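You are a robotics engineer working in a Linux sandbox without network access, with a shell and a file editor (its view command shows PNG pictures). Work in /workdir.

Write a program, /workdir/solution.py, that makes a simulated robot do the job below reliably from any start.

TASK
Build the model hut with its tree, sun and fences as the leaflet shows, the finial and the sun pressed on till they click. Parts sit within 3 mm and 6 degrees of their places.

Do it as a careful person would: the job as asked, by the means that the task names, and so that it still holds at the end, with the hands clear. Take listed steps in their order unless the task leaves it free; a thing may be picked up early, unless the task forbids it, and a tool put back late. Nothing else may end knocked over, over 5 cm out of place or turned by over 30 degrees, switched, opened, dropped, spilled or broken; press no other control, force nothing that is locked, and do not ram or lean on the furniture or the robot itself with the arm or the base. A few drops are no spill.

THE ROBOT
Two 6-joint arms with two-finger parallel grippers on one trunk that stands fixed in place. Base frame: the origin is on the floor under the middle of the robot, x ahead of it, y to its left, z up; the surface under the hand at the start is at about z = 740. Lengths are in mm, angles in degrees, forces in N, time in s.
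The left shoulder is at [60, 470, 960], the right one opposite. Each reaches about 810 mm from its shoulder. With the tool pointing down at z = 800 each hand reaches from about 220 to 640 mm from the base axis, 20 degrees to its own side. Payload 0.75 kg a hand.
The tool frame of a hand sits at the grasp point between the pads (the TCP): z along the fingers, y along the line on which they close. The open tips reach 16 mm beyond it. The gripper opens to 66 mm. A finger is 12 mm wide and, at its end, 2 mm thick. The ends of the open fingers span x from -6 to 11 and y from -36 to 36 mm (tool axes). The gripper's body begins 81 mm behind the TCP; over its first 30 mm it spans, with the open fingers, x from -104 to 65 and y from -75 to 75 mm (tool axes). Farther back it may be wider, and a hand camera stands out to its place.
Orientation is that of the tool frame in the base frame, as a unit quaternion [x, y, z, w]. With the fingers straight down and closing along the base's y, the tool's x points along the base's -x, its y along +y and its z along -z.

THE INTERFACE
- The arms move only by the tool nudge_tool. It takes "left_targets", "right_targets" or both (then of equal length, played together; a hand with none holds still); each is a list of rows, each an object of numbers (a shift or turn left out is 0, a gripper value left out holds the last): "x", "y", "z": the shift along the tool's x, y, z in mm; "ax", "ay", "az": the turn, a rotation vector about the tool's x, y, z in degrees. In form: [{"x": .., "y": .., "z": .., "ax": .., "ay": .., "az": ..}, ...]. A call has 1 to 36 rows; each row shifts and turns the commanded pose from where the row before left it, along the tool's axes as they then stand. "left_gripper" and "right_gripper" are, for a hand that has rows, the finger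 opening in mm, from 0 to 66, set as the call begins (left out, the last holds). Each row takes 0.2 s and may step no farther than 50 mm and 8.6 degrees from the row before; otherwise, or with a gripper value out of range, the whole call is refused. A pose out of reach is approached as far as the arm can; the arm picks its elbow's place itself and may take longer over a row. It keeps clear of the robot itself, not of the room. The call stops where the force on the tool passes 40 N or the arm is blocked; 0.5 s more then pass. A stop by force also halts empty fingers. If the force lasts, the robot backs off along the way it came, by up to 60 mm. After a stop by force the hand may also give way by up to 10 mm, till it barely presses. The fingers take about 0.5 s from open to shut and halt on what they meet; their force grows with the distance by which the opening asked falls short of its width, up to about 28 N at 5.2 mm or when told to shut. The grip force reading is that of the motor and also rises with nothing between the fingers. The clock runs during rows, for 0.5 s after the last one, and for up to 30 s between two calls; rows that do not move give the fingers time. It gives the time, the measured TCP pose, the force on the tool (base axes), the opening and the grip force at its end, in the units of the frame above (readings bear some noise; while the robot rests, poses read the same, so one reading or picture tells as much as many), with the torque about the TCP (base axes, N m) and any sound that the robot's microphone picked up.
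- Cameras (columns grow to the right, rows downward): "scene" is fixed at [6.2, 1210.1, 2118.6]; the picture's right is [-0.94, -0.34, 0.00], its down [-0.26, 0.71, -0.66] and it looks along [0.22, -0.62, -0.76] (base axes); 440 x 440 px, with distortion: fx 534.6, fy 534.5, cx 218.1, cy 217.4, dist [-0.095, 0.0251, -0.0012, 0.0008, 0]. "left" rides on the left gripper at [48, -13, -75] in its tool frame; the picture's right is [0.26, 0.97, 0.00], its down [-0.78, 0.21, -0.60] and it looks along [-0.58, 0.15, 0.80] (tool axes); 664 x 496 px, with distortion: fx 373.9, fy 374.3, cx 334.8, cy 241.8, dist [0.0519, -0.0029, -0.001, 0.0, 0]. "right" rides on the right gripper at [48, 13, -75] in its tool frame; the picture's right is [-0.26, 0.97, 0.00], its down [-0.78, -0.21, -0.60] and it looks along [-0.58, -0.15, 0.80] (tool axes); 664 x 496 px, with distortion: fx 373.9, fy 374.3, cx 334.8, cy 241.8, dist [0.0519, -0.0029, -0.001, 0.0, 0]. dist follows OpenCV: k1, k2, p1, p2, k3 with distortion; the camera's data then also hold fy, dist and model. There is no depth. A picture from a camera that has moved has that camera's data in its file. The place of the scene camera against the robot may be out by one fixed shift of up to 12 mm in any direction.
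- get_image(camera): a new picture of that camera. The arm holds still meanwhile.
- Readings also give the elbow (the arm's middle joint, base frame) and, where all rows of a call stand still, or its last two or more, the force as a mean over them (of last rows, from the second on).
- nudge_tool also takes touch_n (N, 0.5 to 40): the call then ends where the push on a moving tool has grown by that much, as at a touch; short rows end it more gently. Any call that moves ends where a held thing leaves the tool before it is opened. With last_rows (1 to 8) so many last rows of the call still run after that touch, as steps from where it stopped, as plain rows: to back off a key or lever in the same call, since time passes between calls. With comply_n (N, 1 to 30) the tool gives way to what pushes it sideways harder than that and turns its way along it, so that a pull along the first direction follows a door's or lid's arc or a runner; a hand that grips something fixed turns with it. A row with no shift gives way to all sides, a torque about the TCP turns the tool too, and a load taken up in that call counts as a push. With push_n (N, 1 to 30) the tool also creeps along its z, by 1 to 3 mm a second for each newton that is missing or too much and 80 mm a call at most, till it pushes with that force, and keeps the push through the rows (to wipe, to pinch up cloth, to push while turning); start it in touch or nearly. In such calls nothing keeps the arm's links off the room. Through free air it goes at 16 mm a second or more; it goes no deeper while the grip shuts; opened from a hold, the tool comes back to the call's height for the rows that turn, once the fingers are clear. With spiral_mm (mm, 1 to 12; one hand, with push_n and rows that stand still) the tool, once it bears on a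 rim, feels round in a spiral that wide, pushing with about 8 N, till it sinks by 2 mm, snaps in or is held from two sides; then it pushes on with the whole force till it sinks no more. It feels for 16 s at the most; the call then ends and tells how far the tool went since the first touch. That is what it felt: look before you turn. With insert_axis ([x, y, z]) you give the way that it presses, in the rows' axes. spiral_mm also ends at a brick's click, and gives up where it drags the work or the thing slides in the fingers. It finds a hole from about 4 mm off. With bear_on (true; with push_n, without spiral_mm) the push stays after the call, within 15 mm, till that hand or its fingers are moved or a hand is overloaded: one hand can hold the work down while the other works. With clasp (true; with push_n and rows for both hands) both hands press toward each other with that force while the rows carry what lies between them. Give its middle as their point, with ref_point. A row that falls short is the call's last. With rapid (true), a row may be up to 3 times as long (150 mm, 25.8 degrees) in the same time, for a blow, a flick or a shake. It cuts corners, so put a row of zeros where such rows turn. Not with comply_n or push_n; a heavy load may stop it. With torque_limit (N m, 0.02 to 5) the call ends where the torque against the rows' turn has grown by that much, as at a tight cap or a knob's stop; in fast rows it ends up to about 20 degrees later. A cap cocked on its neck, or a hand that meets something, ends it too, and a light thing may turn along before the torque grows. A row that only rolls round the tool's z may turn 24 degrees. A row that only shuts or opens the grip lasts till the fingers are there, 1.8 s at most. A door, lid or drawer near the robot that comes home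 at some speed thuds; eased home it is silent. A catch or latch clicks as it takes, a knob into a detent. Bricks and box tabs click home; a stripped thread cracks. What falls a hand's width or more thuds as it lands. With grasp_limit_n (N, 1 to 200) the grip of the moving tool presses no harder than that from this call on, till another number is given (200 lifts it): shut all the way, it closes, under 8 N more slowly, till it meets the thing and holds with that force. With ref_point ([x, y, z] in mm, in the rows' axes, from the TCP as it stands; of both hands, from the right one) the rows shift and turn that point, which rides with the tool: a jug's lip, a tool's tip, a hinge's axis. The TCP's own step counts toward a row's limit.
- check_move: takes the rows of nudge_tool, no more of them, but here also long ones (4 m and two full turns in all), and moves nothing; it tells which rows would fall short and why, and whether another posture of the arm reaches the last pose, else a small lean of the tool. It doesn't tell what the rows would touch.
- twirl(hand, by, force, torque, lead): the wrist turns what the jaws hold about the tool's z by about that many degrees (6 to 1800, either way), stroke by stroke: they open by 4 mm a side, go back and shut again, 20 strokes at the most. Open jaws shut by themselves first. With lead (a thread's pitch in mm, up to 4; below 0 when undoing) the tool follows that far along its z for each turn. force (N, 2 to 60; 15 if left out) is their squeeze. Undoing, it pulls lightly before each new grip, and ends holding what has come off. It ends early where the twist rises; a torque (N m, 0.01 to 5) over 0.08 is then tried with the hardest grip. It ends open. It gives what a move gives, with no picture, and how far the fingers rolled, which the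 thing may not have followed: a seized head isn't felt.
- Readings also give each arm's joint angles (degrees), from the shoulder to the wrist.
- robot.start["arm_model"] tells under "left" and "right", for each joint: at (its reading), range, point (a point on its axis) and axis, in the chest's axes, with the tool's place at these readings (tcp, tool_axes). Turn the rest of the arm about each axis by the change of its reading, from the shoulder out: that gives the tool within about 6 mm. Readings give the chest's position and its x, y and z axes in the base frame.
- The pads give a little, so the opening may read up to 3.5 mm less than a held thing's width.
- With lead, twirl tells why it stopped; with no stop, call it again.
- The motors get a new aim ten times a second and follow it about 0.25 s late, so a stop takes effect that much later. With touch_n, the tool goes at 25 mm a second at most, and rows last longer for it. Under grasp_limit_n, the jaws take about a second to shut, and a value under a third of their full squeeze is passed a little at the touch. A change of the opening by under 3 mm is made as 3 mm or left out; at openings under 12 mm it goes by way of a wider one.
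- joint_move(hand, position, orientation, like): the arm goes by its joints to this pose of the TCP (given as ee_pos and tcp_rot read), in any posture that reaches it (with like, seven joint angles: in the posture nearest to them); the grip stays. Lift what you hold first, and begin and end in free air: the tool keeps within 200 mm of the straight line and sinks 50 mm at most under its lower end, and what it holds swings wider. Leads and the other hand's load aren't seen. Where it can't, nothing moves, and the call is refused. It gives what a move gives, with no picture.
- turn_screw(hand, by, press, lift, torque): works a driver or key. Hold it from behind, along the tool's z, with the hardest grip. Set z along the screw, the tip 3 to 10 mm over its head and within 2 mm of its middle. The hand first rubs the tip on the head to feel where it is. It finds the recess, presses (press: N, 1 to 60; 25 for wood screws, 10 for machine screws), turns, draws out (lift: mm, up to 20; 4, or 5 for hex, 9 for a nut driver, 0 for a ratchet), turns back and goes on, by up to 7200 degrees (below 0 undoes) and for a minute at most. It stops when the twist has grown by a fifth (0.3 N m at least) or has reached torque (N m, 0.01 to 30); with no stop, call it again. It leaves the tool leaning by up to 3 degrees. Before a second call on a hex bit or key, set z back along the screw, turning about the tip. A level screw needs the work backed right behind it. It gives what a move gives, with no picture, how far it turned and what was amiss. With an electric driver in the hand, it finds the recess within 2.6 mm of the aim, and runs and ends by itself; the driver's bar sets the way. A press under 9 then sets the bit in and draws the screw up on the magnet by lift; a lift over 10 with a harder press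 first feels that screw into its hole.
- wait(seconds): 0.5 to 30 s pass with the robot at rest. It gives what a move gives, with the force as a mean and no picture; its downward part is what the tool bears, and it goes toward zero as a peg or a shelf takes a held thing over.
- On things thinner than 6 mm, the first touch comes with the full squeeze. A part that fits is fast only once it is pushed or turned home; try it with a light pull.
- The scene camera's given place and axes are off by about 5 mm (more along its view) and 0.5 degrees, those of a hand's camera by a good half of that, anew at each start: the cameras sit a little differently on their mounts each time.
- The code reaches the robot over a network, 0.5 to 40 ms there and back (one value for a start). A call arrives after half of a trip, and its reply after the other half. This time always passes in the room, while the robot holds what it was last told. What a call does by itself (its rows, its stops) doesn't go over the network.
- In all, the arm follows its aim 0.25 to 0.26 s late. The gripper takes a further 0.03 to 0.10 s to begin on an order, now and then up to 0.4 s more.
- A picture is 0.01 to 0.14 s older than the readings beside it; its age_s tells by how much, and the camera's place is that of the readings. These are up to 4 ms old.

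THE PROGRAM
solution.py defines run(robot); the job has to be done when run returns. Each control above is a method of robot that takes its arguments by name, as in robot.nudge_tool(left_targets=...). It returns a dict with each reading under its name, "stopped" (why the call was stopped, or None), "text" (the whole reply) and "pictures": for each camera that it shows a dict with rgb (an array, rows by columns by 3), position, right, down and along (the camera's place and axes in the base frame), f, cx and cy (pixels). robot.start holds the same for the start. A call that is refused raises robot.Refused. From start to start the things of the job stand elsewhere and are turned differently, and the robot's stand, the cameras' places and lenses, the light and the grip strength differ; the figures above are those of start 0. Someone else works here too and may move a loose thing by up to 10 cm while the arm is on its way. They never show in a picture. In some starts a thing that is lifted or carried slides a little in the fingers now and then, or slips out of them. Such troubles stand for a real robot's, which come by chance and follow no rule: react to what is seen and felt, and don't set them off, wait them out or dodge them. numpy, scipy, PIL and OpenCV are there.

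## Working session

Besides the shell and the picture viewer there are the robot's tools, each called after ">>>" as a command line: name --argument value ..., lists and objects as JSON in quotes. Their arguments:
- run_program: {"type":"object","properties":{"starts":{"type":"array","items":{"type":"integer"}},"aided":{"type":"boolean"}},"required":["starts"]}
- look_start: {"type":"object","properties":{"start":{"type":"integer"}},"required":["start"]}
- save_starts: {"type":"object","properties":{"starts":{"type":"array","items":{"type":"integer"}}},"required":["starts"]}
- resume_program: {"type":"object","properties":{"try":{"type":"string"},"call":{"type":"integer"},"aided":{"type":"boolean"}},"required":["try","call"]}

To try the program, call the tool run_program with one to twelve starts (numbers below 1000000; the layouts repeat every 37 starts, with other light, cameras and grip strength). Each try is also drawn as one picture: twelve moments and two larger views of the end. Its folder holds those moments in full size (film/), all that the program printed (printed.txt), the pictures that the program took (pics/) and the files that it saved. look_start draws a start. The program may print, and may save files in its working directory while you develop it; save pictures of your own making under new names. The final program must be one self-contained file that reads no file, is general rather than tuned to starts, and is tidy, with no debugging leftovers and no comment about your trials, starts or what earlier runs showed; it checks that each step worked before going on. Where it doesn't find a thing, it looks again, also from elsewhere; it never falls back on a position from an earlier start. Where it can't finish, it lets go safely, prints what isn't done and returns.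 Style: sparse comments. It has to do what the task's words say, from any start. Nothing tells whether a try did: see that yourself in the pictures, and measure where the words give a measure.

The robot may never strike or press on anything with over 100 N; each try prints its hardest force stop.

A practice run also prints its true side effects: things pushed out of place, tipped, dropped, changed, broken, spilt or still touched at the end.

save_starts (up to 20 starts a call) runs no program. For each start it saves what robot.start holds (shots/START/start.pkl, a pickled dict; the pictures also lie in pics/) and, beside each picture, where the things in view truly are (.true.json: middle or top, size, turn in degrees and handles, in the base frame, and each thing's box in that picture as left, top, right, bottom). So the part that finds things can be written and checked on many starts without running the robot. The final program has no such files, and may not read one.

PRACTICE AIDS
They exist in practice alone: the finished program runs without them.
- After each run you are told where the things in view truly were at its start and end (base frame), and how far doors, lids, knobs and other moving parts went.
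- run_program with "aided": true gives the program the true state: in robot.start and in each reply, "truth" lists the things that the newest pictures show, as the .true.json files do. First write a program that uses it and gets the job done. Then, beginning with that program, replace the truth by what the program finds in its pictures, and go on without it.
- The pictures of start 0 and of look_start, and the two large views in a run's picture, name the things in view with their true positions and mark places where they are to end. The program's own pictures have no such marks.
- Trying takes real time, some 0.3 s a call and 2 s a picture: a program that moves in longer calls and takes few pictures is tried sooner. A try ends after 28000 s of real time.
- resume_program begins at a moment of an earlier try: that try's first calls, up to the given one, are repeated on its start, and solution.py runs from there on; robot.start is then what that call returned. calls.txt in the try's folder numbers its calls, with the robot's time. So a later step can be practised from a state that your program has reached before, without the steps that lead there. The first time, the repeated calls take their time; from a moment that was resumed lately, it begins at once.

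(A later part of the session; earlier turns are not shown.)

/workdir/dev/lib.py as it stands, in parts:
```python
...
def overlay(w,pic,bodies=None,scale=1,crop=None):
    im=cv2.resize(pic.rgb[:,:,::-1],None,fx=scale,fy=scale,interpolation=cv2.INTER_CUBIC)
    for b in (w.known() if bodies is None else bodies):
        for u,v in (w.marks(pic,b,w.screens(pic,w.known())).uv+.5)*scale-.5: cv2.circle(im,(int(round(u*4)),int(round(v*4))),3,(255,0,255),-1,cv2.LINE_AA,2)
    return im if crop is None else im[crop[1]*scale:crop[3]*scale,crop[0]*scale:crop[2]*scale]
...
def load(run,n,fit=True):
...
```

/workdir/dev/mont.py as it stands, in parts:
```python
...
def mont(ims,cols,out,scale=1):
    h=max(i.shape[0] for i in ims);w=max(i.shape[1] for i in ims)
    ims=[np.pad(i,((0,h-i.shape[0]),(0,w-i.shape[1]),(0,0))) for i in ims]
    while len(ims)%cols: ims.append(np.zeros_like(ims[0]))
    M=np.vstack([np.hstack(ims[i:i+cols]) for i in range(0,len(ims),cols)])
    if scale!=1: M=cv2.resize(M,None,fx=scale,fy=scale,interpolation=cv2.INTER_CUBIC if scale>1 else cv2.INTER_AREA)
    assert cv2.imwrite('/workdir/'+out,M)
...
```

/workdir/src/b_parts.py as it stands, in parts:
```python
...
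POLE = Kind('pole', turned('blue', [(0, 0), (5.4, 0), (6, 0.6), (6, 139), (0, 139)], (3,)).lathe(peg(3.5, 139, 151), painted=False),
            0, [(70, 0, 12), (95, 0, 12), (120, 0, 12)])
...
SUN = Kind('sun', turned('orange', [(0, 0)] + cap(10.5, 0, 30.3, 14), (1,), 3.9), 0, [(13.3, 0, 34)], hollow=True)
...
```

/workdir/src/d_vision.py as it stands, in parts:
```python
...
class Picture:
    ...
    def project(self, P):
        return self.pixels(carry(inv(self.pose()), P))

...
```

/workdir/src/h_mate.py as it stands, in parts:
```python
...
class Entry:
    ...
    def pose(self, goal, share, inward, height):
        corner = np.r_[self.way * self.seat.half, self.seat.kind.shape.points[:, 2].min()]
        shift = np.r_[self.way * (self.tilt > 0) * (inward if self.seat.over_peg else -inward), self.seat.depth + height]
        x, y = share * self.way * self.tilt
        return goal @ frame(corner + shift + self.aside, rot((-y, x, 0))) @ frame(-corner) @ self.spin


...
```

>>> run_program --starts '[99,101,102,103,104,105,106,107,108,109]'

```text
start 99: the program ran to its end; ended at 1987 s after 1166 calls; force stops 0; side effects: none; picture: runs/049_start99/film.png
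truly, at the start (base frame, mm): model lawn middle [450.0, 51.0, 753.0], turned 160.0 degrees; grooved corner post middle [351.0, 446.0, 789.0], turned -93.0 degrees; grooved corner post middle [348.0, 390.0, 789.0], turned -93.0 degrees; grooved corner post middle [345.0, 334.0, 789.0], turned -93.0 degrees; grooved corner post middle [342.0, 278.0, 789.0], turned -93.0 degrees; door wall middle [487.0, 410.0, 783.0], turned -93.0 degrees; window wall middle [481.0, 300.0, 783.0], turned -93.0 degrees; plain wall middle [562.0, 406.0, 783.0], turned -93.0 degrees; plain wall middle [556.0, 296.0, 783.0], turned -93.0 degrees; picket fence middle [415.0, 414.0, 770.0], turned -93.0 degrees; picket fence middle [409.0, 304.0, 770.0], turned -93.0 degrees; large roof tier middle [536.0, -248.0, 772.0], turned -92.0 degrees; medium roof tier middle [382.0, -235.0, 776.0], turned -92.0 degrees; small roof tier middle [326.0, -411.0, 775.0], turned 179.0 degrees; tree trunk middle [449.0, -391.0, 801.0], turned -92.0 degrees; large tree crown middle [507.0, -381.0, 769.0], turned -92.0 degrees
truly, at the end (base frame, mm): model lawn middle [420.0, 99.0, 753.0], turned 171.0 degrees; grooved corner post middle [404.0, 126.0, 795.0], turned -99.0 degrees; grooved corner post middle [487.0, 113.0, 795.0], turned 171.0 degrees; grooved corner post middle [391.0, 43.0, 795.0], turned -9.0 degrees; door wall middle [445.0, 120.0, 801.0], turned -9.0 degrees; window wall middle [397.0, 84.0, 801.0], turned 81.0 degrees; plain wall middle [481.0, 71.0, 801.0], turned -99.0 degrees; picket fence middle [510.0, 166.0, 778.0], turned -9.0 degrees; picket fence middle [399.0, 184.0, 778.0], turned -9.0 degrees; large roof tier middle [440.0, 77.0, 850.0], turned -113.0 degrees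; medium roof tier middle [440.0, 78.0, 876.0], turned 52.0 degrees; small roof tier middle [440.0, 78.0, 898.0], turned -24.0 degrees; tree trunk middle [307.0, 77.0, 809.0], turned -37.0 degrees; large tree crown middle [307.0, 77.0, 839.0], turned -38.0 degrees; small tree crown middle [308.0, 77.0, 863.0], turned 34.0 degrees; sun pole middle [536.0, 9.0, 829.0], turned -101.0 degrees
Looking again: the sun does not go in.
The model is built.

start 101: the program ran to its end; ended at 1814 s after 1048 calls; force stops 0; side effects: none; picture: runs/049_start101/film.png
truly, at the start (base frame, mm): model lawn middle [451.0, 94.0, 753.0], turned 6.0 degrees; grooved corner post middle [345.0, 529.0, 789.0], turned -94.0 degrees; grooved corner post middle [341.0, 474.0, 789.0], turned -94.0 degrees; grooved corner post middle [337.0, 418.0, 789.0], turned -94.0 degrees; grooved corner post middle [333.0, 362.0, 789.0], turned -94.0 degrees; door wall middle [480.0, 491.0, 783.0], turned -94.0 degrees; window wall middle [473.0, 381.0, 783.0], turned -94.0 degrees; plain wall middle [555.0, 486.0, 783.0], turned -94.0 degrees; plain wall middle [548.0, 376.0, 783.0], turned -94.0 degrees; picket fence middle [408.0, 496.0, 770.0], turned -94.0 degrees; picket fence middle [401.0, 386.0, 770.0], turned -94.0 degrees; large roof tier middle [542.0, -158.0, 772.0], turned -92.0 degrees; medium roof tier middle [388.0, -145.0, 776.0], turned -92.0 degrees; small roof tier middle [366.0, -272.0, 775.0], turned -92.0 degrees; tree trunk middle [455.0, -301.0, 801.0], turned -92.0 degrees; large tree crown middle [516.0, -317.0, 769.0], turned 85.0 degrees
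truly, at the end (base frame, mm): model lawn middle [406.0, 175.0, 753.0], turned 5.0 degrees; grooved corner post middle [428.0, 152.0, 795.0], turned 95.0 degrees; grooved corner post middle [344.0, 145.0, 795.0], turned 5.0 degrees; grooved corner post middle [421.0, 237.0, 795.0], turned -175.0 degrees; door wall middle [387.0, 148.0, 801.0], turned 5.0 degrees; window wall middle [424.0, 194.0, 801.0], turned 95.0 degrees; picket fence middle [335.0, 88.0, 778.0], turned 5.0 degrees; picket fence middle [447.0, 98.0, 778.0], turned 5.0 degrees; large roof tier middle [382.0, 189.0, 850.0], turned -5.0 degrees; medium roof tier middle [382.0, 189.0, 875.0], turned 25.0 degrees; small roof tier middle [382.0, 190.0, 897.0], turned 53.0 degrees; sun pole middle [272.0, 235.0, 829.0], turned -146.0 degrees; roof finial middle [382.0, 190.0, 912.0], turned 53.0 degrees; hut wall board middle [446.0, 438.0, 749.0], turned -94.0 degrees; hut roof board middle [464.0, -202.0, 749.0], turned -92.0 degrees
The model is built.

start 102: the program ran to its end; ended at 1675 s after 948 calls; force stops 0; side effects: none; picture: runs/049_start102/film.png
truly, at the start (base frame, mm): model lawn middle [521.0, 129.0, 753.0], turned -91.0 degrees; grooved corner post middle [350.0, 579.0, 789.0], turned -89.0 degrees; grooved corner post middle [351.0, 523.0, 789.0], turned -89.0 degrees; grooved corner post middle [351.0, 467.0, 789.0], turned -89.0 degrees; grooved corner post middle [352.0, 411.0, 789.0], turned -89.0 degrees; door wall middle [488.0, 552.0, 783.0], turned -89.0 degrees; window wall middle [490.0, 442.0, 783.0], turned -89.0 degrees; plain wall middle [563.0, 553.0, 783.0], turned -89.0 degrees; plain wall middle [565.0, 443.0, 783.0],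 turned -89.0 degrees; picket fence middle [416.0, 551.0, 770.0], turned -89.0 degrees; picket fence middle [418.0, 441.0, 770.0], turned -89.0 degrees; large roof tier middle [534.0, -130.0, 772.0], turned -93.0 degrees; medium roof tier middle [381.0, -115.0, 776.0], turned -93.0 degrees; small roof tier middle [357.0, -242.0, 775.0], turned -93.0 degrees; tree trunk middle [446.0, -272.0, 801.0], turned -93.0 degrees; large tree crown middle [509.0, -275.0, 769.0], turned -8.0 degrees
truly, at the end (base frame, mm): model lawn middle [369.0, 131.0, 753.0], turned -91.0 degrees; grooved corner post middle [344.0, 112.0, 795.0], turned -1.0 degrees; grooved corner post middle [346.0, 196.0, 795.0], turned -91.0 degrees; grooved corner post middle [431.0, 194.0, 795.0], turned 179.0 degrees; door wall middle [345.0, 154.0, 801.0], turned -91.0 degrees; plain wall middle [389.0, 195.0, 801.0], turned -1.0 degrees; picket fence middle [291.0, 211.0, 778.0], turned 89.0 degrees; picket fence middle [288.0, 99.0, 778.0], turned -91.0 degrees; large roof tier middle [387.0, 151.0, 850.0], turned -120.0 degrees; medium roof tier middle [387.0, 151.0, 875.0], turned -45.0 degrees; small roof tier middle [387.0, 152.0, 897.0], turned 45.0 degrees; tree trunk middle [407.0, 23.0, 809.0], turned -58.0 degrees; large tree crown middle [407.0, 23.0, 839.0], turned 23.0 degrees; small tree crown middle [407.0, 23.0, 863.0], turned -174.0 degrees; sun pole middle [444.0, 257.0, 829.0], turned -122.0 degrees; roof finial middle [387.0, 152.0, 912.0], turned 45.0 degrees
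Looking again: the small roof slipped out of the fingers.
The model is built.

start 103: the program ran to its end; ended at 1671 s after 958 calls; force stops 0; side effects: none; picture: runs/049_start103/film.png
truly, at the start (base frame, mm): model lawn middle [459.0, 95.0, 753.0], turned -163.0 degrees; grooved corner post middle [364.0, 546.0, 789.0], turned -97.0 degrees; grooved corner post middle [357.0, 491.0, 789.0], turned -97.0 degrees; grooved corner post middle [349.0, 435.0, 789.0], turned -97.0 degrees; grooved corner post middle [342.0, 380.0, 789.0], turned -97.0 degrees; door wall middle [497.0, 500.0, 783.0], turned -97.0 degrees; window wall middle [483.0, 391.0, 783.0], turned -97.0 degrees; plain wall middle [571.0, 490.0, 783.0], turned -97.0 degrees; plain wall middle [557.0, 381.0, 783.0], turned -97.0 degrees; picket fence middle [426.0, 509.0, 770.0], turned -97.0 degrees; picket fence middle [411.0, 400.0, 770.0], turned -97.0 degrees; large roof tier middle [530.0, -153.0, 772.0], turned -88.0 degrees; medium roof tier middle [376.0, -151.0, 776.0], turned -88.0 degrees; small roof tier middle [363.0, -280.0, 775.0], turned -88.0 degrees; tree trunk middle [454.0, -302.0, 801.0], turned -88.0 degrees; large tree crown middle [511.0, -288.0, 769.0], turned -88.0 degrees
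truly, at the end (base frame, mm): model lawn middle [428.0, 135.0, 753.0], turned -162.0 degrees; grooved corner post middle [402.0, 152.0, 795.0], turned -72.0 degrees; grooved corner post middle [482.0, 178.0, 795.0], turned -162.0 degrees; grooved corner post middle [427.0, 72.0, 795.0], turned 18.0 degrees; grooved corner post middle [507.0, 98.0, 795.0], turned 108.0 degrees; door wall middle [442.0, 165.0, 801.0], turned 17.0 degrees; window wall middle [414.0, 112.0, 801.0], turned 108.0 degrees; plain wall middle [495.0, 138.0, 801.0], turned -72.0 degrees; plain wall middle [467.0, 84.0, 801.0], turned -162.0 degrees; picket fence middle [478.0, 235.0, 778.0], turned 18.0 degrees; picket fence middle [371.0, 201.0, 778.0], turned 18.0 degrees; large roof tier middle [455.0, 123.0, 850.0], turned -101.0 degrees; medium roof tier middle [456.0, 124.0, 875.0], turned 18.0 degrees; small roof tier middle [456.0, 124.0, 897.0], turned 33.0 degrees; tree trunk middle [337.0, 65.0, 809.0], turned -57.0 degrees; large tree crown middle [337.0, 65.0, 839.0], turned -57.0 degrees
The model is built.

start 104: the program ran to its end; ended at 2039 s after 1214 calls; force stops 5, the hardest at 46 N; side effects: none; picture: runs/049_start104/film.png
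truly, at the start (base frame, mm): model lawn middle [449.0, 128.0, 753.0], turned 78.0 degrees; grooved corner post middle [290.0, 549.0, 789.0], turned -89.0 degrees; grooved corner post middle [291.0, 494.0, 789.0], turned -89.0 degrees; grooved corner post middle [292.0, 438.0, 789.0], turned -89.0 degrees; grooved corner post middle [293.0, 382.0, 789.0], turned -89.0 degrees; door wall middle [428.0, 523.0, 783.0], turned -89.0 degrees; window wall middle [431.0, 413.0, 783.0], turned -89.0 degrees; plain wall middle [503.0, 525.0, 783.0], turned -89.0 degrees; plain wall middle [506.0, 415.0, 783.0], turned -89.0 degrees; picket fence middle [356.0, 522.0, 770.0], turned -89.0 degrees; picket fence middle [359.0, 412.0, 770.0], turned -89.0 degrees; large roof tier middle [492.0, -157.0, 772.0], turned -91.0 degrees; medium roof tier middle [338.0, -146.0, 776.0], turned -91.0 degrees; small roof tier middle [317.0, -273.0, 775.0], turned -91.0 degrees; tree trunk middle [407.0, -301.0, 801.0], turned -91.0 degrees; large tree crown middle [465.0, -291.0, 769.0], turned -91.0 degrees
truly, at the end (base frame, mm): model lawn middle [325.0, 129.0, 753.0], turned 85.0 degrees; grooved corner post middle [267.0, 155.0, 795.0], turned -95.0 degrees; picket fence middle [359.0, 524.0, 770.0], turned -89.0 degrees; picket fence middle [361.0, 414.0, 770.0], turned -89.0 degrees; large roof tier middle [305.0, 108.0, 850.0], turned -65.0 degrees; medium roof tier middle [305.0, 108.0, 875.0], turned -172.0 degrees; small roof tier middle [304.0, 108.0, 897.0], turned -156.0 degrees; sun pole middle [242.0, 8.0, 829.0], turned -154.0 degrees; roof finial middle [304.0, 108.0, 912.0], turned 55.0 degrees; wooden sun middle [401.0, 461.0, 773.0], turned -99.0 degrees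; hut wall board middle [402.0, 469.0, 749.0], turned -89.0 degrees; hut roof board middle [417.0, -201.0, 749.0], turned -91.0 degrees; model hut leaflet middle [700.0, 125.0, 873.0], turned -90.0 degrees
Looking again: the sun does not go in.
Looking again: the arm was stopped.
Looking again: the arm was stopped.
Looking again: the arm was stopped.
Looking again: the arm was stopped.
Looking again: the arm was stopped.
The left hand stays where it is: the left arm cannot get out of the way.
Not done: a sun is not in place; a fence is not in place; a fence is not in place.

start 105: the program ran to its end; ended at 1650 s after 917 calls; force stops 0; side effects: none; picture: runs/049_start105/film.png
truly, at the start (base frame, mm): model lawn middle [452.0, 33.0, 753.0], turned -173.0 degrees; grooved corner post middle [347.0, 461.0, 789.0], turned -92.0 degrees; grooved corner post middle [344.0, 405.0, 789.0], turned -92.0 degrees; grooved corner post middle [342.0, 349.0, 789.0], turned -92.0 degrees; grooved corner post middle [340.0, 293.0, 789.0], turned -92.0 degrees; door wall middle [483.0, 426.0, 783.0], turned -92.0 degrees; window wall middle [479.0, 317.0, 783.0], turned -92.0 degrees; plain wall middle [558.0, 423.0, 783.0], turned -92.0 degrees; plain wall middle [554.0, 313.0, 783.0], turned -92.0 degrees; picket fence middle [411.0, 429.0, 770.0], turned -92.0 degrees; picket fence middle [407.0, 320.0, 770.0], turned -92.0 degrees; large roof tier middle [538.0, -188.0, 772.0], turned -89.0 degrees; medium roof tier middle [384.0, -183.0, 776.0], turned -89.0 degrees; small roof tier middle [369.0, -311.0, 775.0], turned -89.0 degrees; tree trunk middle [459.0, -335.0, 801.0], turned -89.0 degrees; large tree crown middle [517.0, -322.0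, 769.0], turned -89.0 degrees
truly, at the end (base frame, mm): model lawn middle [413.0, 72.0, 753.0], turned -178.0 degrees; grooved corner post middle [392.0, 96.0, 795.0], turned -88.0 degrees; grooved corner post middle [476.0, 99.0, 795.0], turned -178.0 degrees; grooved corner post middle [395.0, 11.0, 795.0], turned 2.0 degrees; door wall middle [434.0, 97.0, 801.0], turned 2.0 degrees; window wall middle [393.0, 54.0, 801.0], turned 92.0 degrees; picket fence middle [488.0, 155.0, 778.0], turned 2.0 degrees; picket fence middle [376.0, 151.0, 778.0], turned -178.0 degrees; large roof tier middle [434.0, 53.0, 850.0], turned -41.0 degrees; medium roof tier middle [434.0, 54.0, 875.0], turned 2.0 degrees; small roof tier middle [435.0, 54.0, 897.0], turned 47.0 degrees; tree trunk middle [306.0, 28.0, 809.0], turned -73.0 degrees; large tree crown middle [307.0, 28.0, 839.0], turned -43.0 degrees; small tree crown middle [306.0, 28.0, 863.0], turned -169.0 degrees; sun pole middle [543.0, 5.0, 829.0], turned -89.0 degrees; roof finial middle [435.0, 54.0, 912.0], turned 47.0 degrees
The model is built.

start 106: the program ran to its end; ended at 2038 s after 1094 calls; force stops 1, the hardest at 40 N; side effects: none; picture: runs/049_start106/film.png
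truly, at the start (base frame, mm): model lawn middle [438.0, -41.0, 753.0], turned -83.0 degrees; grooved corner post middle [335.0, 358.0, 789.0], turned -83.0 degrees; grooved corner post middle [342.0, 302.0, 789.0], turned -83.0 degrees; grooved corner post middle [349.0, 247.0, 789.0], turned -83.0 degrees; grooved corner post middle [356.0, 191.0, 789.0], turned -83.0 degrees; window wall middle [490.0, 238.0, 783.0], turned -83.0 degrees; plain wall middle [550.0, 357.0, 783.0], turned -83.0 degrees; plain wall middle [564.0, 248.0, 783.0], turned -83.0 degrees; picket fence middle [404.0, 338.0, 770.0], turned -83.0 degrees; picket fence middle [418.0, 229.0, 770.0], turned -83.0 degrees; large roof tier middle [534.0, -299.0, 772.0], turned -90.0 degrees; medium roof tier middle [380.0, -291.0, 776.0], turned -90.0 degrees; small roof tier middle [362.0, -419.0, 775.0], turned -90.0 degrees; tree trunk middle [452.0, -445.0, 801.0], turned -90.0 degrees; large tree crown middle [510.0, -433.0, 769.0], turned -90.0 degrees; small tree crown middle [653.0, -372.0, 753.0], turned -58.0 degrees
truly, at the end (base frame, mm): model lawn middle [363.0, -2.0, 753.0], turned -84.0 degrees; grooved corner post middle [342.0, -25.0, 795.0], turned 6.0 degrees; grooved corner post middle [332.0, 60.0, 795.0], turned -84.0 degrees; grooved corner post middle [416.0, 69.0, 795.0], turned -174.0 degrees; window wall middle [384.0, -20.0, 801.0], turned -174.0 degrees; plain wall middle [374.0, 64.0, 801.0], turned 6.0 degrees; picket fence middle [275.0, 66.0, 778.0], turned -84.0 degrees; picket fence middle [287.0, -44.0, 778.0], turned 96.0 degrees; large roof tier middle [381.0, 21.0, 851.0], turned -55.0 degrees; medium roof tier middle [380.0, 22.0, 876.0], turned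 -10.0 degrees; small roof tier middle [380.0, 22.0, 898.0], turned 80.0 degrees; tree trunk middle [415.0, -105.0, 809.0], turned -54.0 degrees; large tree crown middle [416.0, -104.0, 839.0], turned -24.0 degrees; small tree crown middle [416.0, -105.0, 863.0], turned -21.0 degrees; sun pole middle [421.0, 133.0, 829.0], turned -98.0 degrees; roof finial middle [380.0, 22.0, 912.0], turned 6.0 degrees
Looking again: the grip missed the sun.
The model is built.

start 107: the program ran to its end; ended at 1955 s after 1086 calls; force stops 0; side effects: none; picture: runs/049_start107/film.png
truly, at the start (base frame, mm): model lawn middle [473.0, 4.0, 753.0], turned -92.0 degrees; grooved corner post middle [338.0, 445.0, 789.0], turned -85.0 degrees; grooved corner post middle [343.0, 390.0, 789.0], turned -85.0 degrees; grooved corner post middle [348.0, 334.0, 789.0], turned -85.0 degrees; grooved corner post middle [352.0, 278.0, 789.0], turned -85.0 degrees; door wall middle [478.0, 428.0, 783.0], turned -85.0 degrees; window wall middle [487.0, 319.0, 783.0], turned -85.0 degrees; plain wall middle [553.0, 435.0, 783.0], turned -85.0 degrees; plain wall middle [562.0, 325.0, 783.0], turned -85.0 degrees; picket fence middle [406.0, 422.0, 770.0], turned -85.0 degrees; picket fence middle [416.0, 312.0, 770.0], turned -85.0 degrees; large roof tier middle [534.0, -249.0, 772.0], turned -90.0 degrees; medium roof tier middle [380.0, -241.0, 776.0], turned -90.0 degrees; small roof tier middle [362.0, -369.0, 775.0], turned -90.0 degrees; tree trunk middle [452.0, -395.0, 801.0], turned -90.0 degrees; large tree crown middle [520.0, -413.0, 769.0], turned 157.0 degrees
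truly, at the end (base frame, mm): model lawn middle [349.0, 5.0, 753.0], turned -91.0 degrees; grooved corner post middle [324.0, -15.0, 795.0], turned -1.0 degrees; grooved corner post middle [326.0, 71.0, 795.0], turned -91.0 degrees; grooved corner post middle [409.0, -16.0, 795.0], turned 89.0 degrees; grooved corner post middle [410.0, 69.0, 795.0], turned 179.0 degrees; door wall middle [326.0, 28.0, 801.0], turned -91.0 degrees; window wall middle [367.0, -15.0, 801.0], turned 179.0 degrees; plain wall middle [368.0, 70.0, 801.0], turned 0.0 degrees; picket fence middle [271.0, 85.0, 778.0], turned 89.0 degrees; picket fence middle [269.0, -28.0, 778.0], turned -91.0 degrees; large roof tier middle [367.0, 26.0, 851.0], turned -64.0 degrees; medium roof tier middle [367.0, 26.0, 876.0], turned -33.0 degrees; small roof tier middle [367.0, 27.0, 898.0], turned 179.0 degrees; tree trunk middle [387.0, -103.0, 809.0], turned -33.0 degrees; large tree crown middle [387.0, -104.0, 839.0], turned -159.0 degrees; small tree crown middle [388.0, -104.0, 863.0], turned 120.0 degrees
Looking again: no room for the hand.
The model is built.

start 108: the program ran to its end; ended at 1692 s after 912 calls; force stops 0; side effects: none; picture: runs/049_start108/film.png
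truly, at the start (base frame, mm): model lawn middle [479.0, 136.0, 753.0], turned -92.0 degrees; grooved corner post middle [295.0, 577.0, 789.0], turned -91.0 degrees; grooved corner post middle [294.0, 521.0, 789.0], turned -91.0 degrees; grooved corner post middle [293.0, 465.0, 789.0], turned -91.0 degrees; grooved corner post middle [293.0, 409.0, 789.0], turned -91.0 degrees; door wall middle [432.0, 546.0, 783.0], turned -91.0 degrees; window wall middle [431.0, 436.0, 783.0], turned -91.0 degrees; plain wall middle [507.0, 546.0, 783.0], turned -91.0 degrees; plain wall middle [506.0, 436.0, 783.0], turned -91.0 degrees; picket fence middle [360.0, 547.0, 770.0], turned -91.0 degrees; picket fence middle [359.0, 437.0, 770.0], turned -91.0 degrees; large roof tier middle [488.0, -123.0, 772.0], turned -89.0 degrees; medium roof tier middle [333.0, -117.0, 776.0], turned -89.0 degrees; small roof tier middle [320.0, -309.0, 772.0], turned 174.0 degrees; tree trunk middle [408.0, -270.0, 801.0], turned -89.0 degrees; large tree crown middle [466.0, -257.0, 769.0], turned -89.0 degrees
truly, at the end (base frame, mm): model lawn middle [367.0, 128.0, 753.0], turned -91.0 degrees; grooved corner post middle [343.0, 108.0, 795.0], turned -1.0 degrees; grooved corner post middle [344.0, 193.0, 795.0], turned -91.0 degrees; grooved corner post middle [427.0, 106.0, 795.0], turned 89.0 degrees; grooved corner post middle [428.0, 191.0, 795.0], turned 179.0 degrees; door wall middle [343.0, 149.0, 801.0], turned -91.0 degrees; window wall middle [385.0, 107.0, 801.0], turned 179.0 degrees; plain wall middle [387.0, 192.0, 801.0], turned -1.0 degrees; picket fence middle [288.0, 207.0, 778.0], turned -91.0 degrees; picket fence middle [286.0, 95.0, 778.0], turned -91.0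 degrees; large roof tier middle [386.0, 148.0, 851.0], turned 0.0 degrees; medium roof tier middle [386.0, 148.0, 876.0], turned -105.0 degrees; small roof tier middle [386.0, 149.0, 898.0], turned -37.0 degrees; tree trunk middle [405.0, 19.0, 809.0], turned -60.0 degrees; large tree crown middle [405.0, 19.0, 839.0], turned -55.0 degrees; small tree crown middle [405.0, 19.0, 863.0], turned 80.0 degrees
Looking again: the large crown slipped out of the fingers.
The model is built.

start 109: the program ran to its end; ended at 1824 s after 990 calls; force stops 0; side effects: none; picture: runs/049_start109/film.png
truly, at the start (base frame, mm): model lawn middle [519.0, 163.0, 753.0], turned -94.0 degrees; grooved corner post middle [343.0, 589.0, 789.0], turned -87.0 degrees; grooved corner post middle [346.0, 533.0, 789.0], turned -87.0 degrees; grooved corner post middle [349.0, 477.0, 789.0], turned -87.0 degrees; grooved corner post middle [352.0, 421.0, 789.0], turned -87.0 degrees; door wall middle [483.0, 567.0, 783.0], turned -87.0 degrees; window wall middle [488.0, 457.0, 783.0], turned -87.0 degrees; plain wall middle [558.0, 570.0, 783.0], turned -87.0 degrees; plain wall middle [563.0, 461.0, 783.0], turned -87.0 degrees; picket fence middle [411.0, 563.0, 770.0], turned -87.0 degrees; picket fence middle [416.0, 453.0, 770.0], turned -87.0 degrees; large roof tier middle [537.0, -110.0, 772.0], turned -95.0 degrees; medium roof tier middle [384.0, -90.0, 776.0], turned -95.0 degrees; small roof tier middle [352.0, -237.0, 775.0], turned -101.0 degrees; tree trunk middle [444.0, -249.0, 801.0], turned -95.0 degrees; large tree crown middle [503.0, -242.0, 769.0], turned -95.0 degrees
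truly, at the end (base frame, mm): model lawn middle [438.0, 172.0, 753.0], turned -130.0 degrees; grooved corner post middle [407.0, 172.0, 795.0], turned -40.0 degrees; grooved corner post middle [460.0, 237.0, 795.0], turned -130.0 degrees; grooved corner post middle [472.0, 118.0, 795.0], turned 50.0 degrees; door wall middle [434.0, 205.0, 801.0], turned 50.0 degrees; window wall middle [440.0, 145.0, 801.0], turned 140.0 degrees; plain wall middle [493.0, 210.0, 801.0], turned -40.0 degrees; picket fence middle [427.0, 283.0, 778.0], turned 50.0 degrees; picket fence middle [355.0, 197.0, 778.0], turned 50.0 degrees; large roof tier middle [467.0, 177.0, 851.0], turned -56.0 degrees; medium roof tier middle [467.0, 177.0, 876.0], turned -85.0 degrees; small roof tier middle [466.0, 177.0, 898.0], turned -66.0 degrees; tree trunk middle [400.0, 63.0, 809.0], turned -26.0 degrees; large tree crown middle [400.0, 63.0, 839.0], turned -39.0 degrees; small tree crown middle [400.0, 63.0, 863.0], turned -165.0 degrees; sun pole middle [575.0, 225.0, 829.0], turned -99.0 degrees
The model is built.
```

```bash
cd /workdir; awk '/seat16/{f=1} f' runs/049_start104/log.txt | grep -v "   pic\|    at " | cut -c1-230 | head -90
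```

```text
 832 2160    CHECKPOINT seat16 call 832
 843 2187 EXAMINE sun True [339. 592. 773.] [338.9 592.1 757.9] yaw -0 tilt 0.0 pic 187
 843 2187 TAKE sun left cost 1.8 lean 0 [ 0.   0.  13.3] 34 50 50 from [338.9 592.1 757.9] yaw -0 tilt 0.0 to [243.   9. 893.] pic 188
 850 2202  closed 32.5 33.4 [-0.11 -0.01  0.18 -0.13 -0.01 -0.1 ]
 852 2206  held 32.5 [ 0.46  0.01 -0.08 -0.15 -0.25 -0.05]
 858 2231  sight 1.00 hold [ -2.81   0.01 -19.94] rel [-1.11  1.82 30.44  0.17 -0.15  0.  ] seat [ 0.19 -0.11  0.49] pic 191
 868 2253  sight 1.00 hold [ -2.62   0.02 -19.95] rel [ 0.91 -0.94 12.22 -0.64  1.24 -0.  ] seat [-2.35  0.14  0.53] pic 193
 868 2253  ENTER sun False [0.71 0.71] [0 0] [ 0.91 -0.94 12.22 -0.64  1.24 -0.  ]
 873 2261  sight 0.99 hold [ -2.59   0.01 -20.01] rel [-1.08  0.25 31.71  0.23 -0.28  0.  ] seat [-0.07  0.2   0.85] pic 195
 886 2292  sight 1.00 hold [-3.02 -0.18 -9.59] rel [ 0.83  0.95 12.67  2.63 -3.86  0.01] seat [-0.47  0.09  0.95] pic 197
 886 2292  ENTER sun False [0.71 0.71] [0 0] [ 0.83  0.95 12.67  2.63 -3.86  0.01]
 891 2308  sight 1.00 hold [-3.15 -0.28 -9.57] rel [ 0.42  0.93 34.78  0.42 -0.17  0.  ] seat [-0.06  0.21  0.99] pic 199
 902 2328  sight 1.00 hold [-3.17 -0.26 -9.61] rel [ 0.08  0.48 12.48 -0.55  0.63  0.  ] seat [-1.69 -1.87  1.01] pic 201
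 902 2328  ENTER sun False [0.71 0.71] [0 0] [ 0.08  0.48 12.48 -0.55  0.63  0.  ]
 907 2337  sight 1.00 hold [-3.14 -0.28 -9.58] rel [-0.3  -1.61 31.75  0.39 -0.25  0.  ] seat [-0.18  0.34  1.17] pic 203
 918 2358  sight 1.00 hold [-3.14 -0.3  -9.54] rel [-0.25 -0.75 12.48 -0.23  0.7  -0.  ] seat [-1.25  0.69  1.14] pic 205
 918 2358  ENTER sun False [0.71 0.71] [0 0] [-0.25 -0.75 12.48 -0.23  0.7  -0.  ]
 923 2366  sight 1.00 hold [-3.12 -0.32 -9.52] rel [ 0.75  1.23 32.13 -0.   -0.17 -0.  ] seat [-0.39  0.4   1.28] pic 207
 934 2383  sight 1.00 hold [-3.15 -0.32 -9.55] rel [ 1.41 -1.69  6.56 -0.21  0.57 -0.  ] seat [-2.64  0.82  1.23] pic 209
 939 2398  sight 1.00 hold [-3.14 -0.3  -9.63] rel [ 1.74 -1.69  6.62 -0.32 -0.02  0.  ] seat [-2.92 -0.92  1.25] pic 211
 944 2411  sight 1.00 hold [-3.14 -0.3  -9.51] rel [ 1.7  -1.47  6.49  0.34 -0.33  0.  ] seat [-1.93 -0.39  1.33] pic 213
 944 2411  ENTER sun False [0.71 0.71] [0 0] [ 1.7  -1.47  6.49  0.34 -0.33  0.  ]
 949 2421  sight 1.00 hold [-3.17 -0.3  -9.6 ] rel [-0.34  0.32 34.37  0.28 -0.33  0.  ] seat [-0.14  0.23  1.3 ] pic 215
 960 2441  sight 1.00 hold [-3.19 -0.3  -9.49] rel [-0.1  -0.08 12.21 -0.32  0.65 -0.  ] seat [-1.24 -0.9   1.17] pic 217
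 960 2441  ENTER sun False [0.71 0.71] [0 0] [-0.1  -0.08 12.21 -0.32  0.65 -0.  ]
 965 2449  sight 1.00 hold [-3.15 -0.31 -9.61] rel [ 1.22 -0.32 33.56  0.1  -0.2  -0.  ] seat [-0.28  0.09  1.24] pic 219
 976 2469  sight 1.00 hold [-3.2  -0.32 -9.42] rel [-0.32 -0.74 12.13 -0.41  1.02 -0.  ] seat [-1.83 -0.67  1.17] pic 221
 976 2469  ENTER sun False [0.71 0.71] [0 0] [-0.32 -0.74 12.13 -0.41  1.02 -0.  ]
 981 2478  sight 1.00 hold [-3.17 -0.31 -9.51] rel [-0.04  0.15 31.92  0.12 -0.26 -0.  ] seat [-0.49  0.1   1.25] pic 223
 992 2498  sight 1.00 hold [-3.19 -0.31 -9.45] rel [ 0.15  0.7  12.34 -0.27  0.34  0.  ] seat [-2.44 -0.15  1.2 ] pic 225
 992 2498  ENTER sun False [0.71 0.71] [0 0] [ 0.15  0.7  12.34 -0.27  0.34  0.  ]
 997 2508  sight 1.00 hold [-3.16 -0.33 -9.58] rel [-0.67 -0.1  34.01  0.11 -0.44 -0.  ] seat [-0.44  0.11  1.19] pic 227
1008 2528  sight 1.00 hold [-3.22 -0.33 -9.43] rel [-0.05 -0.16 12.23 -0.54  0.76  0.  ] seat [-2.44 -0.6   1.2 ] pic 229
1008 2528  ENTER sun False [0.71 0.71] [0 0] [-0.05 -0.16 12.23 -0.54  0.76  0.  ]
1013 2539  sight 1.00 hold [-3.13 -0.32 -9.51] rel [-1.08 -0.11 32.06  0.1  -0.02  0.  ] seat [-0.43  0.11  1.25] pic 231
1022 2564  sight 1.00 hold [-3.16 -0.32 -9.46] rel [ 0.66  0.19 12.22 -0.55  0.76  0.  ] seat [-3.07 -0.26  1.15] pic 233
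1022 2564  ENTER sun False [0.71 0.71] [0 0] [ 0.66  0.19 12.22 -0.55  0.76  0.  ]
1022 2564 TROUBLE the sun does not go in | mate < fill pic 233
1022 2564    CHECKPOINT trouble1 call 1022
1023 2572 SURVEY 2 pic 234
1047 2656 PUT AWAY sun
1055 2680 REPLY stopped in row 2 (left hand): the force on the tool passed its limit at 40 N (the readings are from after the stop); the commanded pose is now the measured one ["left joints allow a turn about the tool's z of: [210
1055 2680 TROUBLE the arm was stopped | checked < settle < set_down < put_away pic 241
1055 2680    CHECKPOINT trouble2 call 1055
1056 2682 SURVEY 3 pic 242
1078 2751 PUT AWAY sun
1088 2781 REPLY stopped in row 5 (left hand): the force on the tool passed its limit at 40 N (the readings are from after the stop); the commanded pose is now the measured one ["left joints allow a turn about the tool's z of: [210
1088 2781 TROUBLE the arm was stopped | checked < lower < set_down < put_away pic 249
1088 2781    CHECKPOINT trouble3 call 1088
1089 2783 SURVEY 4 pic 250
1108 2836 PUT AWAY sun
1118 2871 REPLY stopped in row 5 (left hand): the force on the tool passed its limit at 44 N (the readings are from after the stop); the commanded pose is now the measured one ["left joints allow a turn about the tool's z of: [210
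1118 2871 TROUBLE the arm was stopped | checked < lower < set_down < put_away pic 256
1118 2871    CHECKPOINT trouble4 call 1118
1119 2873 SURVEY 5 pic 257
1138 2935 PUT AWAY sun
1148 2961 REPLY stopped in row 4 (left hand): the force on the tool passed its limit at 42 N (the readings are from after the stop); the commanded pose is now the measured one ["left joints allow a turn about the tool's z of: [210
1148 2961 TROUBLE the arm was stopped | checked < lower < set_down < put_away pic 263
1148 2961    CHECKPOINT trouble5 call 1148
1149 2964 SURVEY 6 pic 264
1178 3042 EXAMINE fence False [ 748. -604.  743.] [355.5 524.8 748. ] yaw 91 tilt 0.0 pic 272
1178 3042 EXAMINE fence False [356. 525. 770.] [355.5 524.8 748. ] yaw 91 tilt 0.0 pic 272
1187 3070 EXAMINE fence False [ 456. -716.  767.] [355.5 524.8 748. ] yaw 91 tilt 0.0 pic 275
1196 3098 EXAMINE fence False [ 716. -424.  743.] [355.5 524.8 748. ] yaw 91 tilt 0.0 pic 278
1198 3107 PUT AWAY sun
1208 3139 REPLY stopped in row 4 (left hand): the force on the tool passed its limit at 46 N (the readings are from after the stop); the commanded pose is now the measured one ["left joints allow a turn about the tool's z of: [210
1208 3139 TROUBLE the arm was stopped | checked < lower < set_down < put_away pic 280
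1208 3139    CHECKPOINT trouble6 call 1208
1212 3161 REPLY stopped in row 6 (left hand): the force on the tool changed by as much as was asked; the commanded pose now lies on the row's line, as far along as the tool got ["left joints allow a turn about the tool's z of: [17
```

View /workdir/runs/049_start104/film.png

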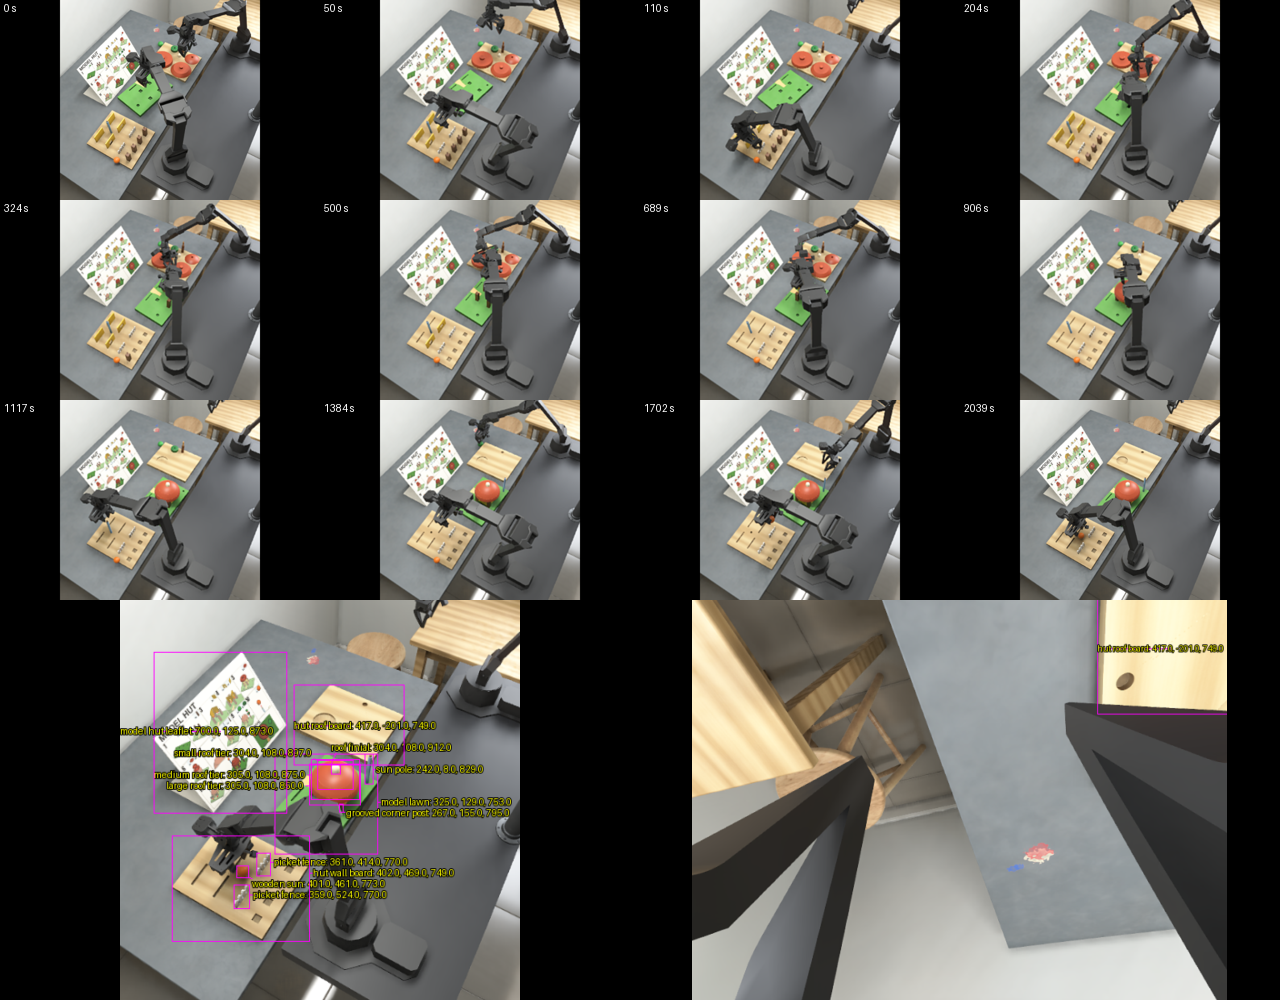

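```bash
cd /workdir; awk '$1>=858 && $1<=945' runs/049_start104/log.txt | grep -v "   pic" | cut -c1-170; cat > dev/a_tmp.py <<'E'
from lib import *
ims=[]
for n in (190,192,194,196,198,200,208,212):
    w,p=load('049_start104',n,True)
    sun=[b for b in w.parts if b.kind is SUN][0]; pole=[b for b in w.parts if b.kind is POLE][0]
    u,v=np.clip(p.project(sun.pose()[None,:3,3])[0].astype(int),(70,70),(594,426))
    im=overlay(w,p,[sun,pole],3,(u-70,v-70,u+70,v+70)).copy(); cv2.putText(im,str(n),(4,18),0,.6,(0,0,255),2); ims.append(im)
mont(ims,4,'v/a.png')
E
python dev/a_tmp.py
```

```text
 858 2231  sight 1.00 hold [ -2.81   0.01 -19.94] rel [-1.11  1.82 30.44  0.17 -0.15  0.  ] seat [ 0.19 -0.11  0.49] pic 191
 859 2234     at [ 0.4  -0.11 16.55  0.13 -0.17  0.  ] err [ 0.4  -0.11 -0.45] F [0.4, -1.9, 2.7]
 860 2235     at [ 0.18 -0.34 13.45  0.03 -0.11 -0.  ] err [ 0.18 -0.34 -0.55] F [0.0, -2.1, 3.4]
 861 2237     at [ 0.97 -0.36 16.73 -0.16  0.25  0.  ] err [ 0.97 -0.36  2.73] F [4.6, -12.0, 1.2]
 862 2240     at [ 0.42  1.15 13.86 -0.07 -0.06 -0.  ] err [ 0.42  1.15 -0.14] F [-2.7, 7.9, -0.9]
 863 2241     at [ 0.32  1.15 13.36 -0.07 -0.06 -0.  ] err [ 0.32  1.15 -0.64] F [-2.6, 5.4, -0.1]
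 864 2242     at [ 0.94 -0.54 13.33  0.14  0.08  0.  ] err [ 0.94 -0.54 -0.67] F [-2.9, 8.2, 0.0]
 865 2246     at [-1.8  -1.13 12.52 -0.16  0.51 -0.  ] err [-1.8  -1.13  4.52] F [1.1, -1.2, 9.7]
 866 2251     at [-2.27 -1.31 12.52 -0.31  0.71 -0.  ] err [-2.27 -1.31  5.  ] F [1.2, -1.8, 10.2]
 868 2253  sight 1.00 hold [ -2.62   0.02 -19.95] rel [ 0.91 -0.94 12.22 -0.64  1.24 -0.  ] seat [-2.35  0.14  0.53] pic 193
 868 2253  ENTER sun False [0.71 0.71] [0 0] [ 0.91 -0.94 12.22 -0.64  1.24 -0.  ]
 873 2261  sight 0.99 hold [ -2.59   0.01 -20.01] rel [-1.08  0.25 31.71  0.23 -0.28  0.  ] seat [-0.07  0.2   0.85] pic 195
 874 2263     at [-1.19  0.24 16.16  0.17 -0.19  0.  ] err [-1.19  0.24 -0.84] F [-0.6, 1.5, 1.6]
 875 2264     at [ 0.13 -1.92 18.62 -0.07  0.32 -0.  ] err [ 0.13 -1.92  1.62] F [3.0, -9.6, -0.7]
 876 2265     at [ 0.02 -0.72 13.23 -0.12  0.23 -0.  ] err [ 0.02 -0.72 -0.77] F [1.6, -1.6, 3.7]
 877 2266     at [ 1.18  0.6  13.06  0.02 -0.24 -0.  ] err [ 1.18  0.6  -0.94] F [-4.9, 11.4, -2.1]
 878 2268     at [ 0.98  0.58 13.16  0.02 -0.23 -0.  ] err [ 0.98  0.58 -0.84] F [-2.6, 8.6, -1.5]
 879 2269     at [-0.44  0.84 14.03  0.18  0.07  0.  ] err [-0.44  0.84  0.03] F [-5.1, 12.2, -1.9]
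 880 2270     at [-0.27  0.1  14.05  0.02  0.02 -0.  ] err [-0.27  0.1   0.05] F [-2.2, 2.9, 0.8]
 881 2273     at [-0.04 -0.55  9.14  0.03  0.02 -0.  ] err [-0.04 -0.55  1.14] F [0.8, -2.1, 3.2]
 882 2275     at [-0.49  0.11  4.96 -0.02 -0.08 -0.  ] err [-0.49  0.11  0.82] F [0.3, -2.3, 2.7]
 883 2280     at [-0.23  0.01  2.16 -0.12 -0.02  0.  ] err [-0.23  0.01  2.2 ] F [-0.5, 4.1, 5.4]
 884 2285     at [-0.47 -0.11  2.15 -0.17  0.13  0.  ] err [-0.47 -0.11  3.65] F [0.2, 0.0, 8.0]
 886 2292  sight 1.00 hold [-3.02 -0.18 -9.59] rel [ 0.83  0.95 12.67  2.63 -3.86  0.01] seat [-0.47  0.09  0.95] pic 197
 886 2292  ENTER sun False [0.71 0.71] [0 0] [ 0.83  0.95 12.67  2.63 -3.86  0.01]
 891 2308  sight 1.00 hold [-3.15 -0.28 -9.57] rel [ 0.42  0.93 34.78  0.42 -0.17  0.  ] seat [-0.06  0.21  0.99] pic 199
 892 2311     at [ 0.18  0.76 14.28  0.3  -0.12  0.  ] err [ 0.18  0.27 -2.72] F [1.6, -1.3, 3.9]
 893 2312     at [ 0.91  0.54 18.3   0.04 -0.11 -0.  ] err [0.91 0.05 1.3 ] F [1.7, -3.8, -3.6]
 894 2313     at [ 0.21  0.09 13.61 -0.11 -0.16 -0.  ] err [ 0.21 -0.41 -0.39] F [1.1, -2.4, 3.4]
 895 2314     at [ 0.19  0.42 13.11 -0.   -0.2  -0.  ] err [ 0.19 -0.08 -0.89] F [0.6, -1.1, -2.4]
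 896 2316     at [-0.98  1.46 15.36  0.21  0.44 -0.  ] err [-0.98  0.97  1.36] F [3.7, -12.1, -0.1]
 897 2316     at [ 0.22 -0.62 14.99 -0.2   0.16  0.  ] err [ 0.22 -1.11  0.99] F [0.0, 0.6, 2.1]
 898 2318     at [-0.    1.14 12.99  0.11  0.    0.  ] err [-0.    0.64 -1.01] F [-3.3, 6.4, -1.0]
 899 2322     at [-2.36  0.02 12.47 -0.18  0.67 -0.  ] err [-2.36 -0.48  4.47] F [1.8, -3.1, 11.5]
 900 2326     at [-2.39 -2.34 12.29 -0.54  0.74  0.  ] err [-2.39 -2.34  4.81] F [2.1, -5.1, 12.7]
 902 2328  sight 1.00 hold [-3.17 -0.26 -9.61] rel [ 0.08  0.48 12.48 -0.55  0.63  0.  ] seat [-1.69 -1.87  1.01] pic 201
 902 2328  ENTER sun False [0.71 0.71] [0 0] [ 0.08  0.48 12.48 -0.55  0.63  0.  ]
 907 2337  sight 1.00 hold [-3.14 -0.28 -9.58] rel [-0.3  -1.61 31.75  0.39 -0.25  0.  ] seat [-0.18  0.34  1.17] pic 203
 908 2340     at [ 0.36 -0.97 16.45  0.1   0.17 -0.  ] err [ 0.77 -0.53 -0.55] F [0.1, -0.8, 2.2]
 909 2341     at [-0.26 -0.4  15.9  -0.22 -0.18 -0.  ] err [ 0.15  0.05 -1.1 ] F [-3.4, 10.8, -2.0]
 910 2343     at [-1.06 -0.58 13.48  0.09 -0.09  0.  ] err [-0.65 -0.14 -0.52] F [0.6, -2.6, 3.8]
 911 2344     at [-1.08 -0.84 16.38 -0.16  0.18  0.  ] err [-0.67 -0.39  2.38] F [4.5, -10.8, 0.3]
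 912 2345     at [ 0.15 -0.2  13.07 -0.15  0.19  0.  ] err [ 0.56  0.25 -0.93] F [1.6, -3.1, 2.6]
 913 2347     at [ 0.26 -0.46 12.48  0.15 -0.24  0.  ] err [ 0.67 -0.01 -1.52] F [-4.8, 11.2, -1.7]
 914 2349     at [-1.54 -1.16 15.78 -0.06  0.12 -0.  ] err [-1.13 -0.72  1.78] F [0.0, -1.2, -4.2]
 915 2352     at [-1.57 -1.05 12.37 -0.34  0.56  0.  ] err [-1.16 -0.6   4.37] F [0.7, -1.9, 10.5]
 916 2355     at [-2.12 -0.68 12.26 -0.29  0.65 -0.  ] err [-2.12 -0.68  4.89] F [2.9, -5.8, 12.8]
 918 2358  sight 1.00 hold [-3.14 -0.3  -9.54] rel [-0.25 -0.75 12.48 -0.23  0.7  -0.  ] seat [-1.25  0.69  1.14] pic 205
 918 2358  ENTER sun False [0.71 0.71] [0 0] [-0.25 -0.75 12.48 -0.23  0.7  -0.  ]
 923 2366  sight 1.00 hold [-3.12 -0.32 -9.52] rel [ 0.75  1.23 32.13 -0.   -0.17 -0.  ] seat [-0.39  0.4   1.28] pic 207
 924 2368     at [-0.27  0.59 16.5  -0.11  0.02  0.  ] err [-0.97  0.53 -0.5 ] F [-0.7, -3.5, 3.7]
 925 2369     at [ 1.67 -0.13 16.1   0.09 -0.35 -0.  ] err [ 0.98 -0.2  -0.9 ] F [2.1, -3.0, -2.4]
 926 2370     at [-0.08 -0.67 16.09 -0.04  0.13 -0.  ] err [-0.78 -0.73  2.09] F [2.9, -8.8, 1.2]
 927 2371     at [-0.12 -0.46 15.08  0.01  0.22 -0.  ] err [-0.81 -0.52  1.08] F [3.9, -9.2, 0.6]
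 928 2371     at [ 0.93  0.1  12.8  -0.2   0.07  0.  ] err [ 0.24  0.04 -1.2 ] F [4.3, -10.6, 1.0]
 929 2372     at [ 1.43  1.   12.59  0.15 -0.24  0.  ] err [ 0.74  0.94 -1.41] F [-5.0, 12.0, -1.9]
 930 2373     at [-0.34  0.13 15.19  0.05  0.07 -0.  ] err [-1.04  0.07  1.19] F [-2.9, 5.4, -3.7]
 931 2376     at [ 0.69 -1.03  7.18 -0.03  0.13 -0.  ] err [-0.   -1.09 -0.82] F [1.0, -2.8, 3.1]
 932 2381     at [-1.58 -1.93  6.46 -0.32  0.8  -0.  ] err [-1.58 -1.93  4.28] F [4.5, -6.0, 12.8]
 934 2383  sight 1.00 hold [-3.15 -0.32 -9.55] rel [ 1.41 -1.69  6.56 -0.21  0.57 -0.  ] seat [-2.64  0.82  1.23] pic 209
 935 2391     at [ 0.25 -1.84  6.62 -0.26  0.04  0.  ] err [ 1.48 -0.98  1.06] F [-3.0, 8.7, 7.9]
 939 2398  sight 1.00 hold [-3.14 -0.3  -9.63] rel [ 1.74 -1.69  6.62 -0.32 -0.02  0.  ] seat [-2.92 -0.92  1.25] pic 211
 940 2404     at [ 0.69 -0.83  6.43  0.09 -0.1   0.  ] err [1.92 0.02 0.82] F [-3.0, 8.6, 12.9]
 944 2411  sight 1.00 hold [-3.14 -0.3  -9.51] rel [ 1.7  -1.47  6.49  0.34 -0.33  0.  ] seat [-1.93 -0.39  1.33] pic 213
 944 2411  ENTER sun False [0.71 0.71] [0 0] [ 1.7  -1.47  6.49  0.34 -0.33  0.  ]
```

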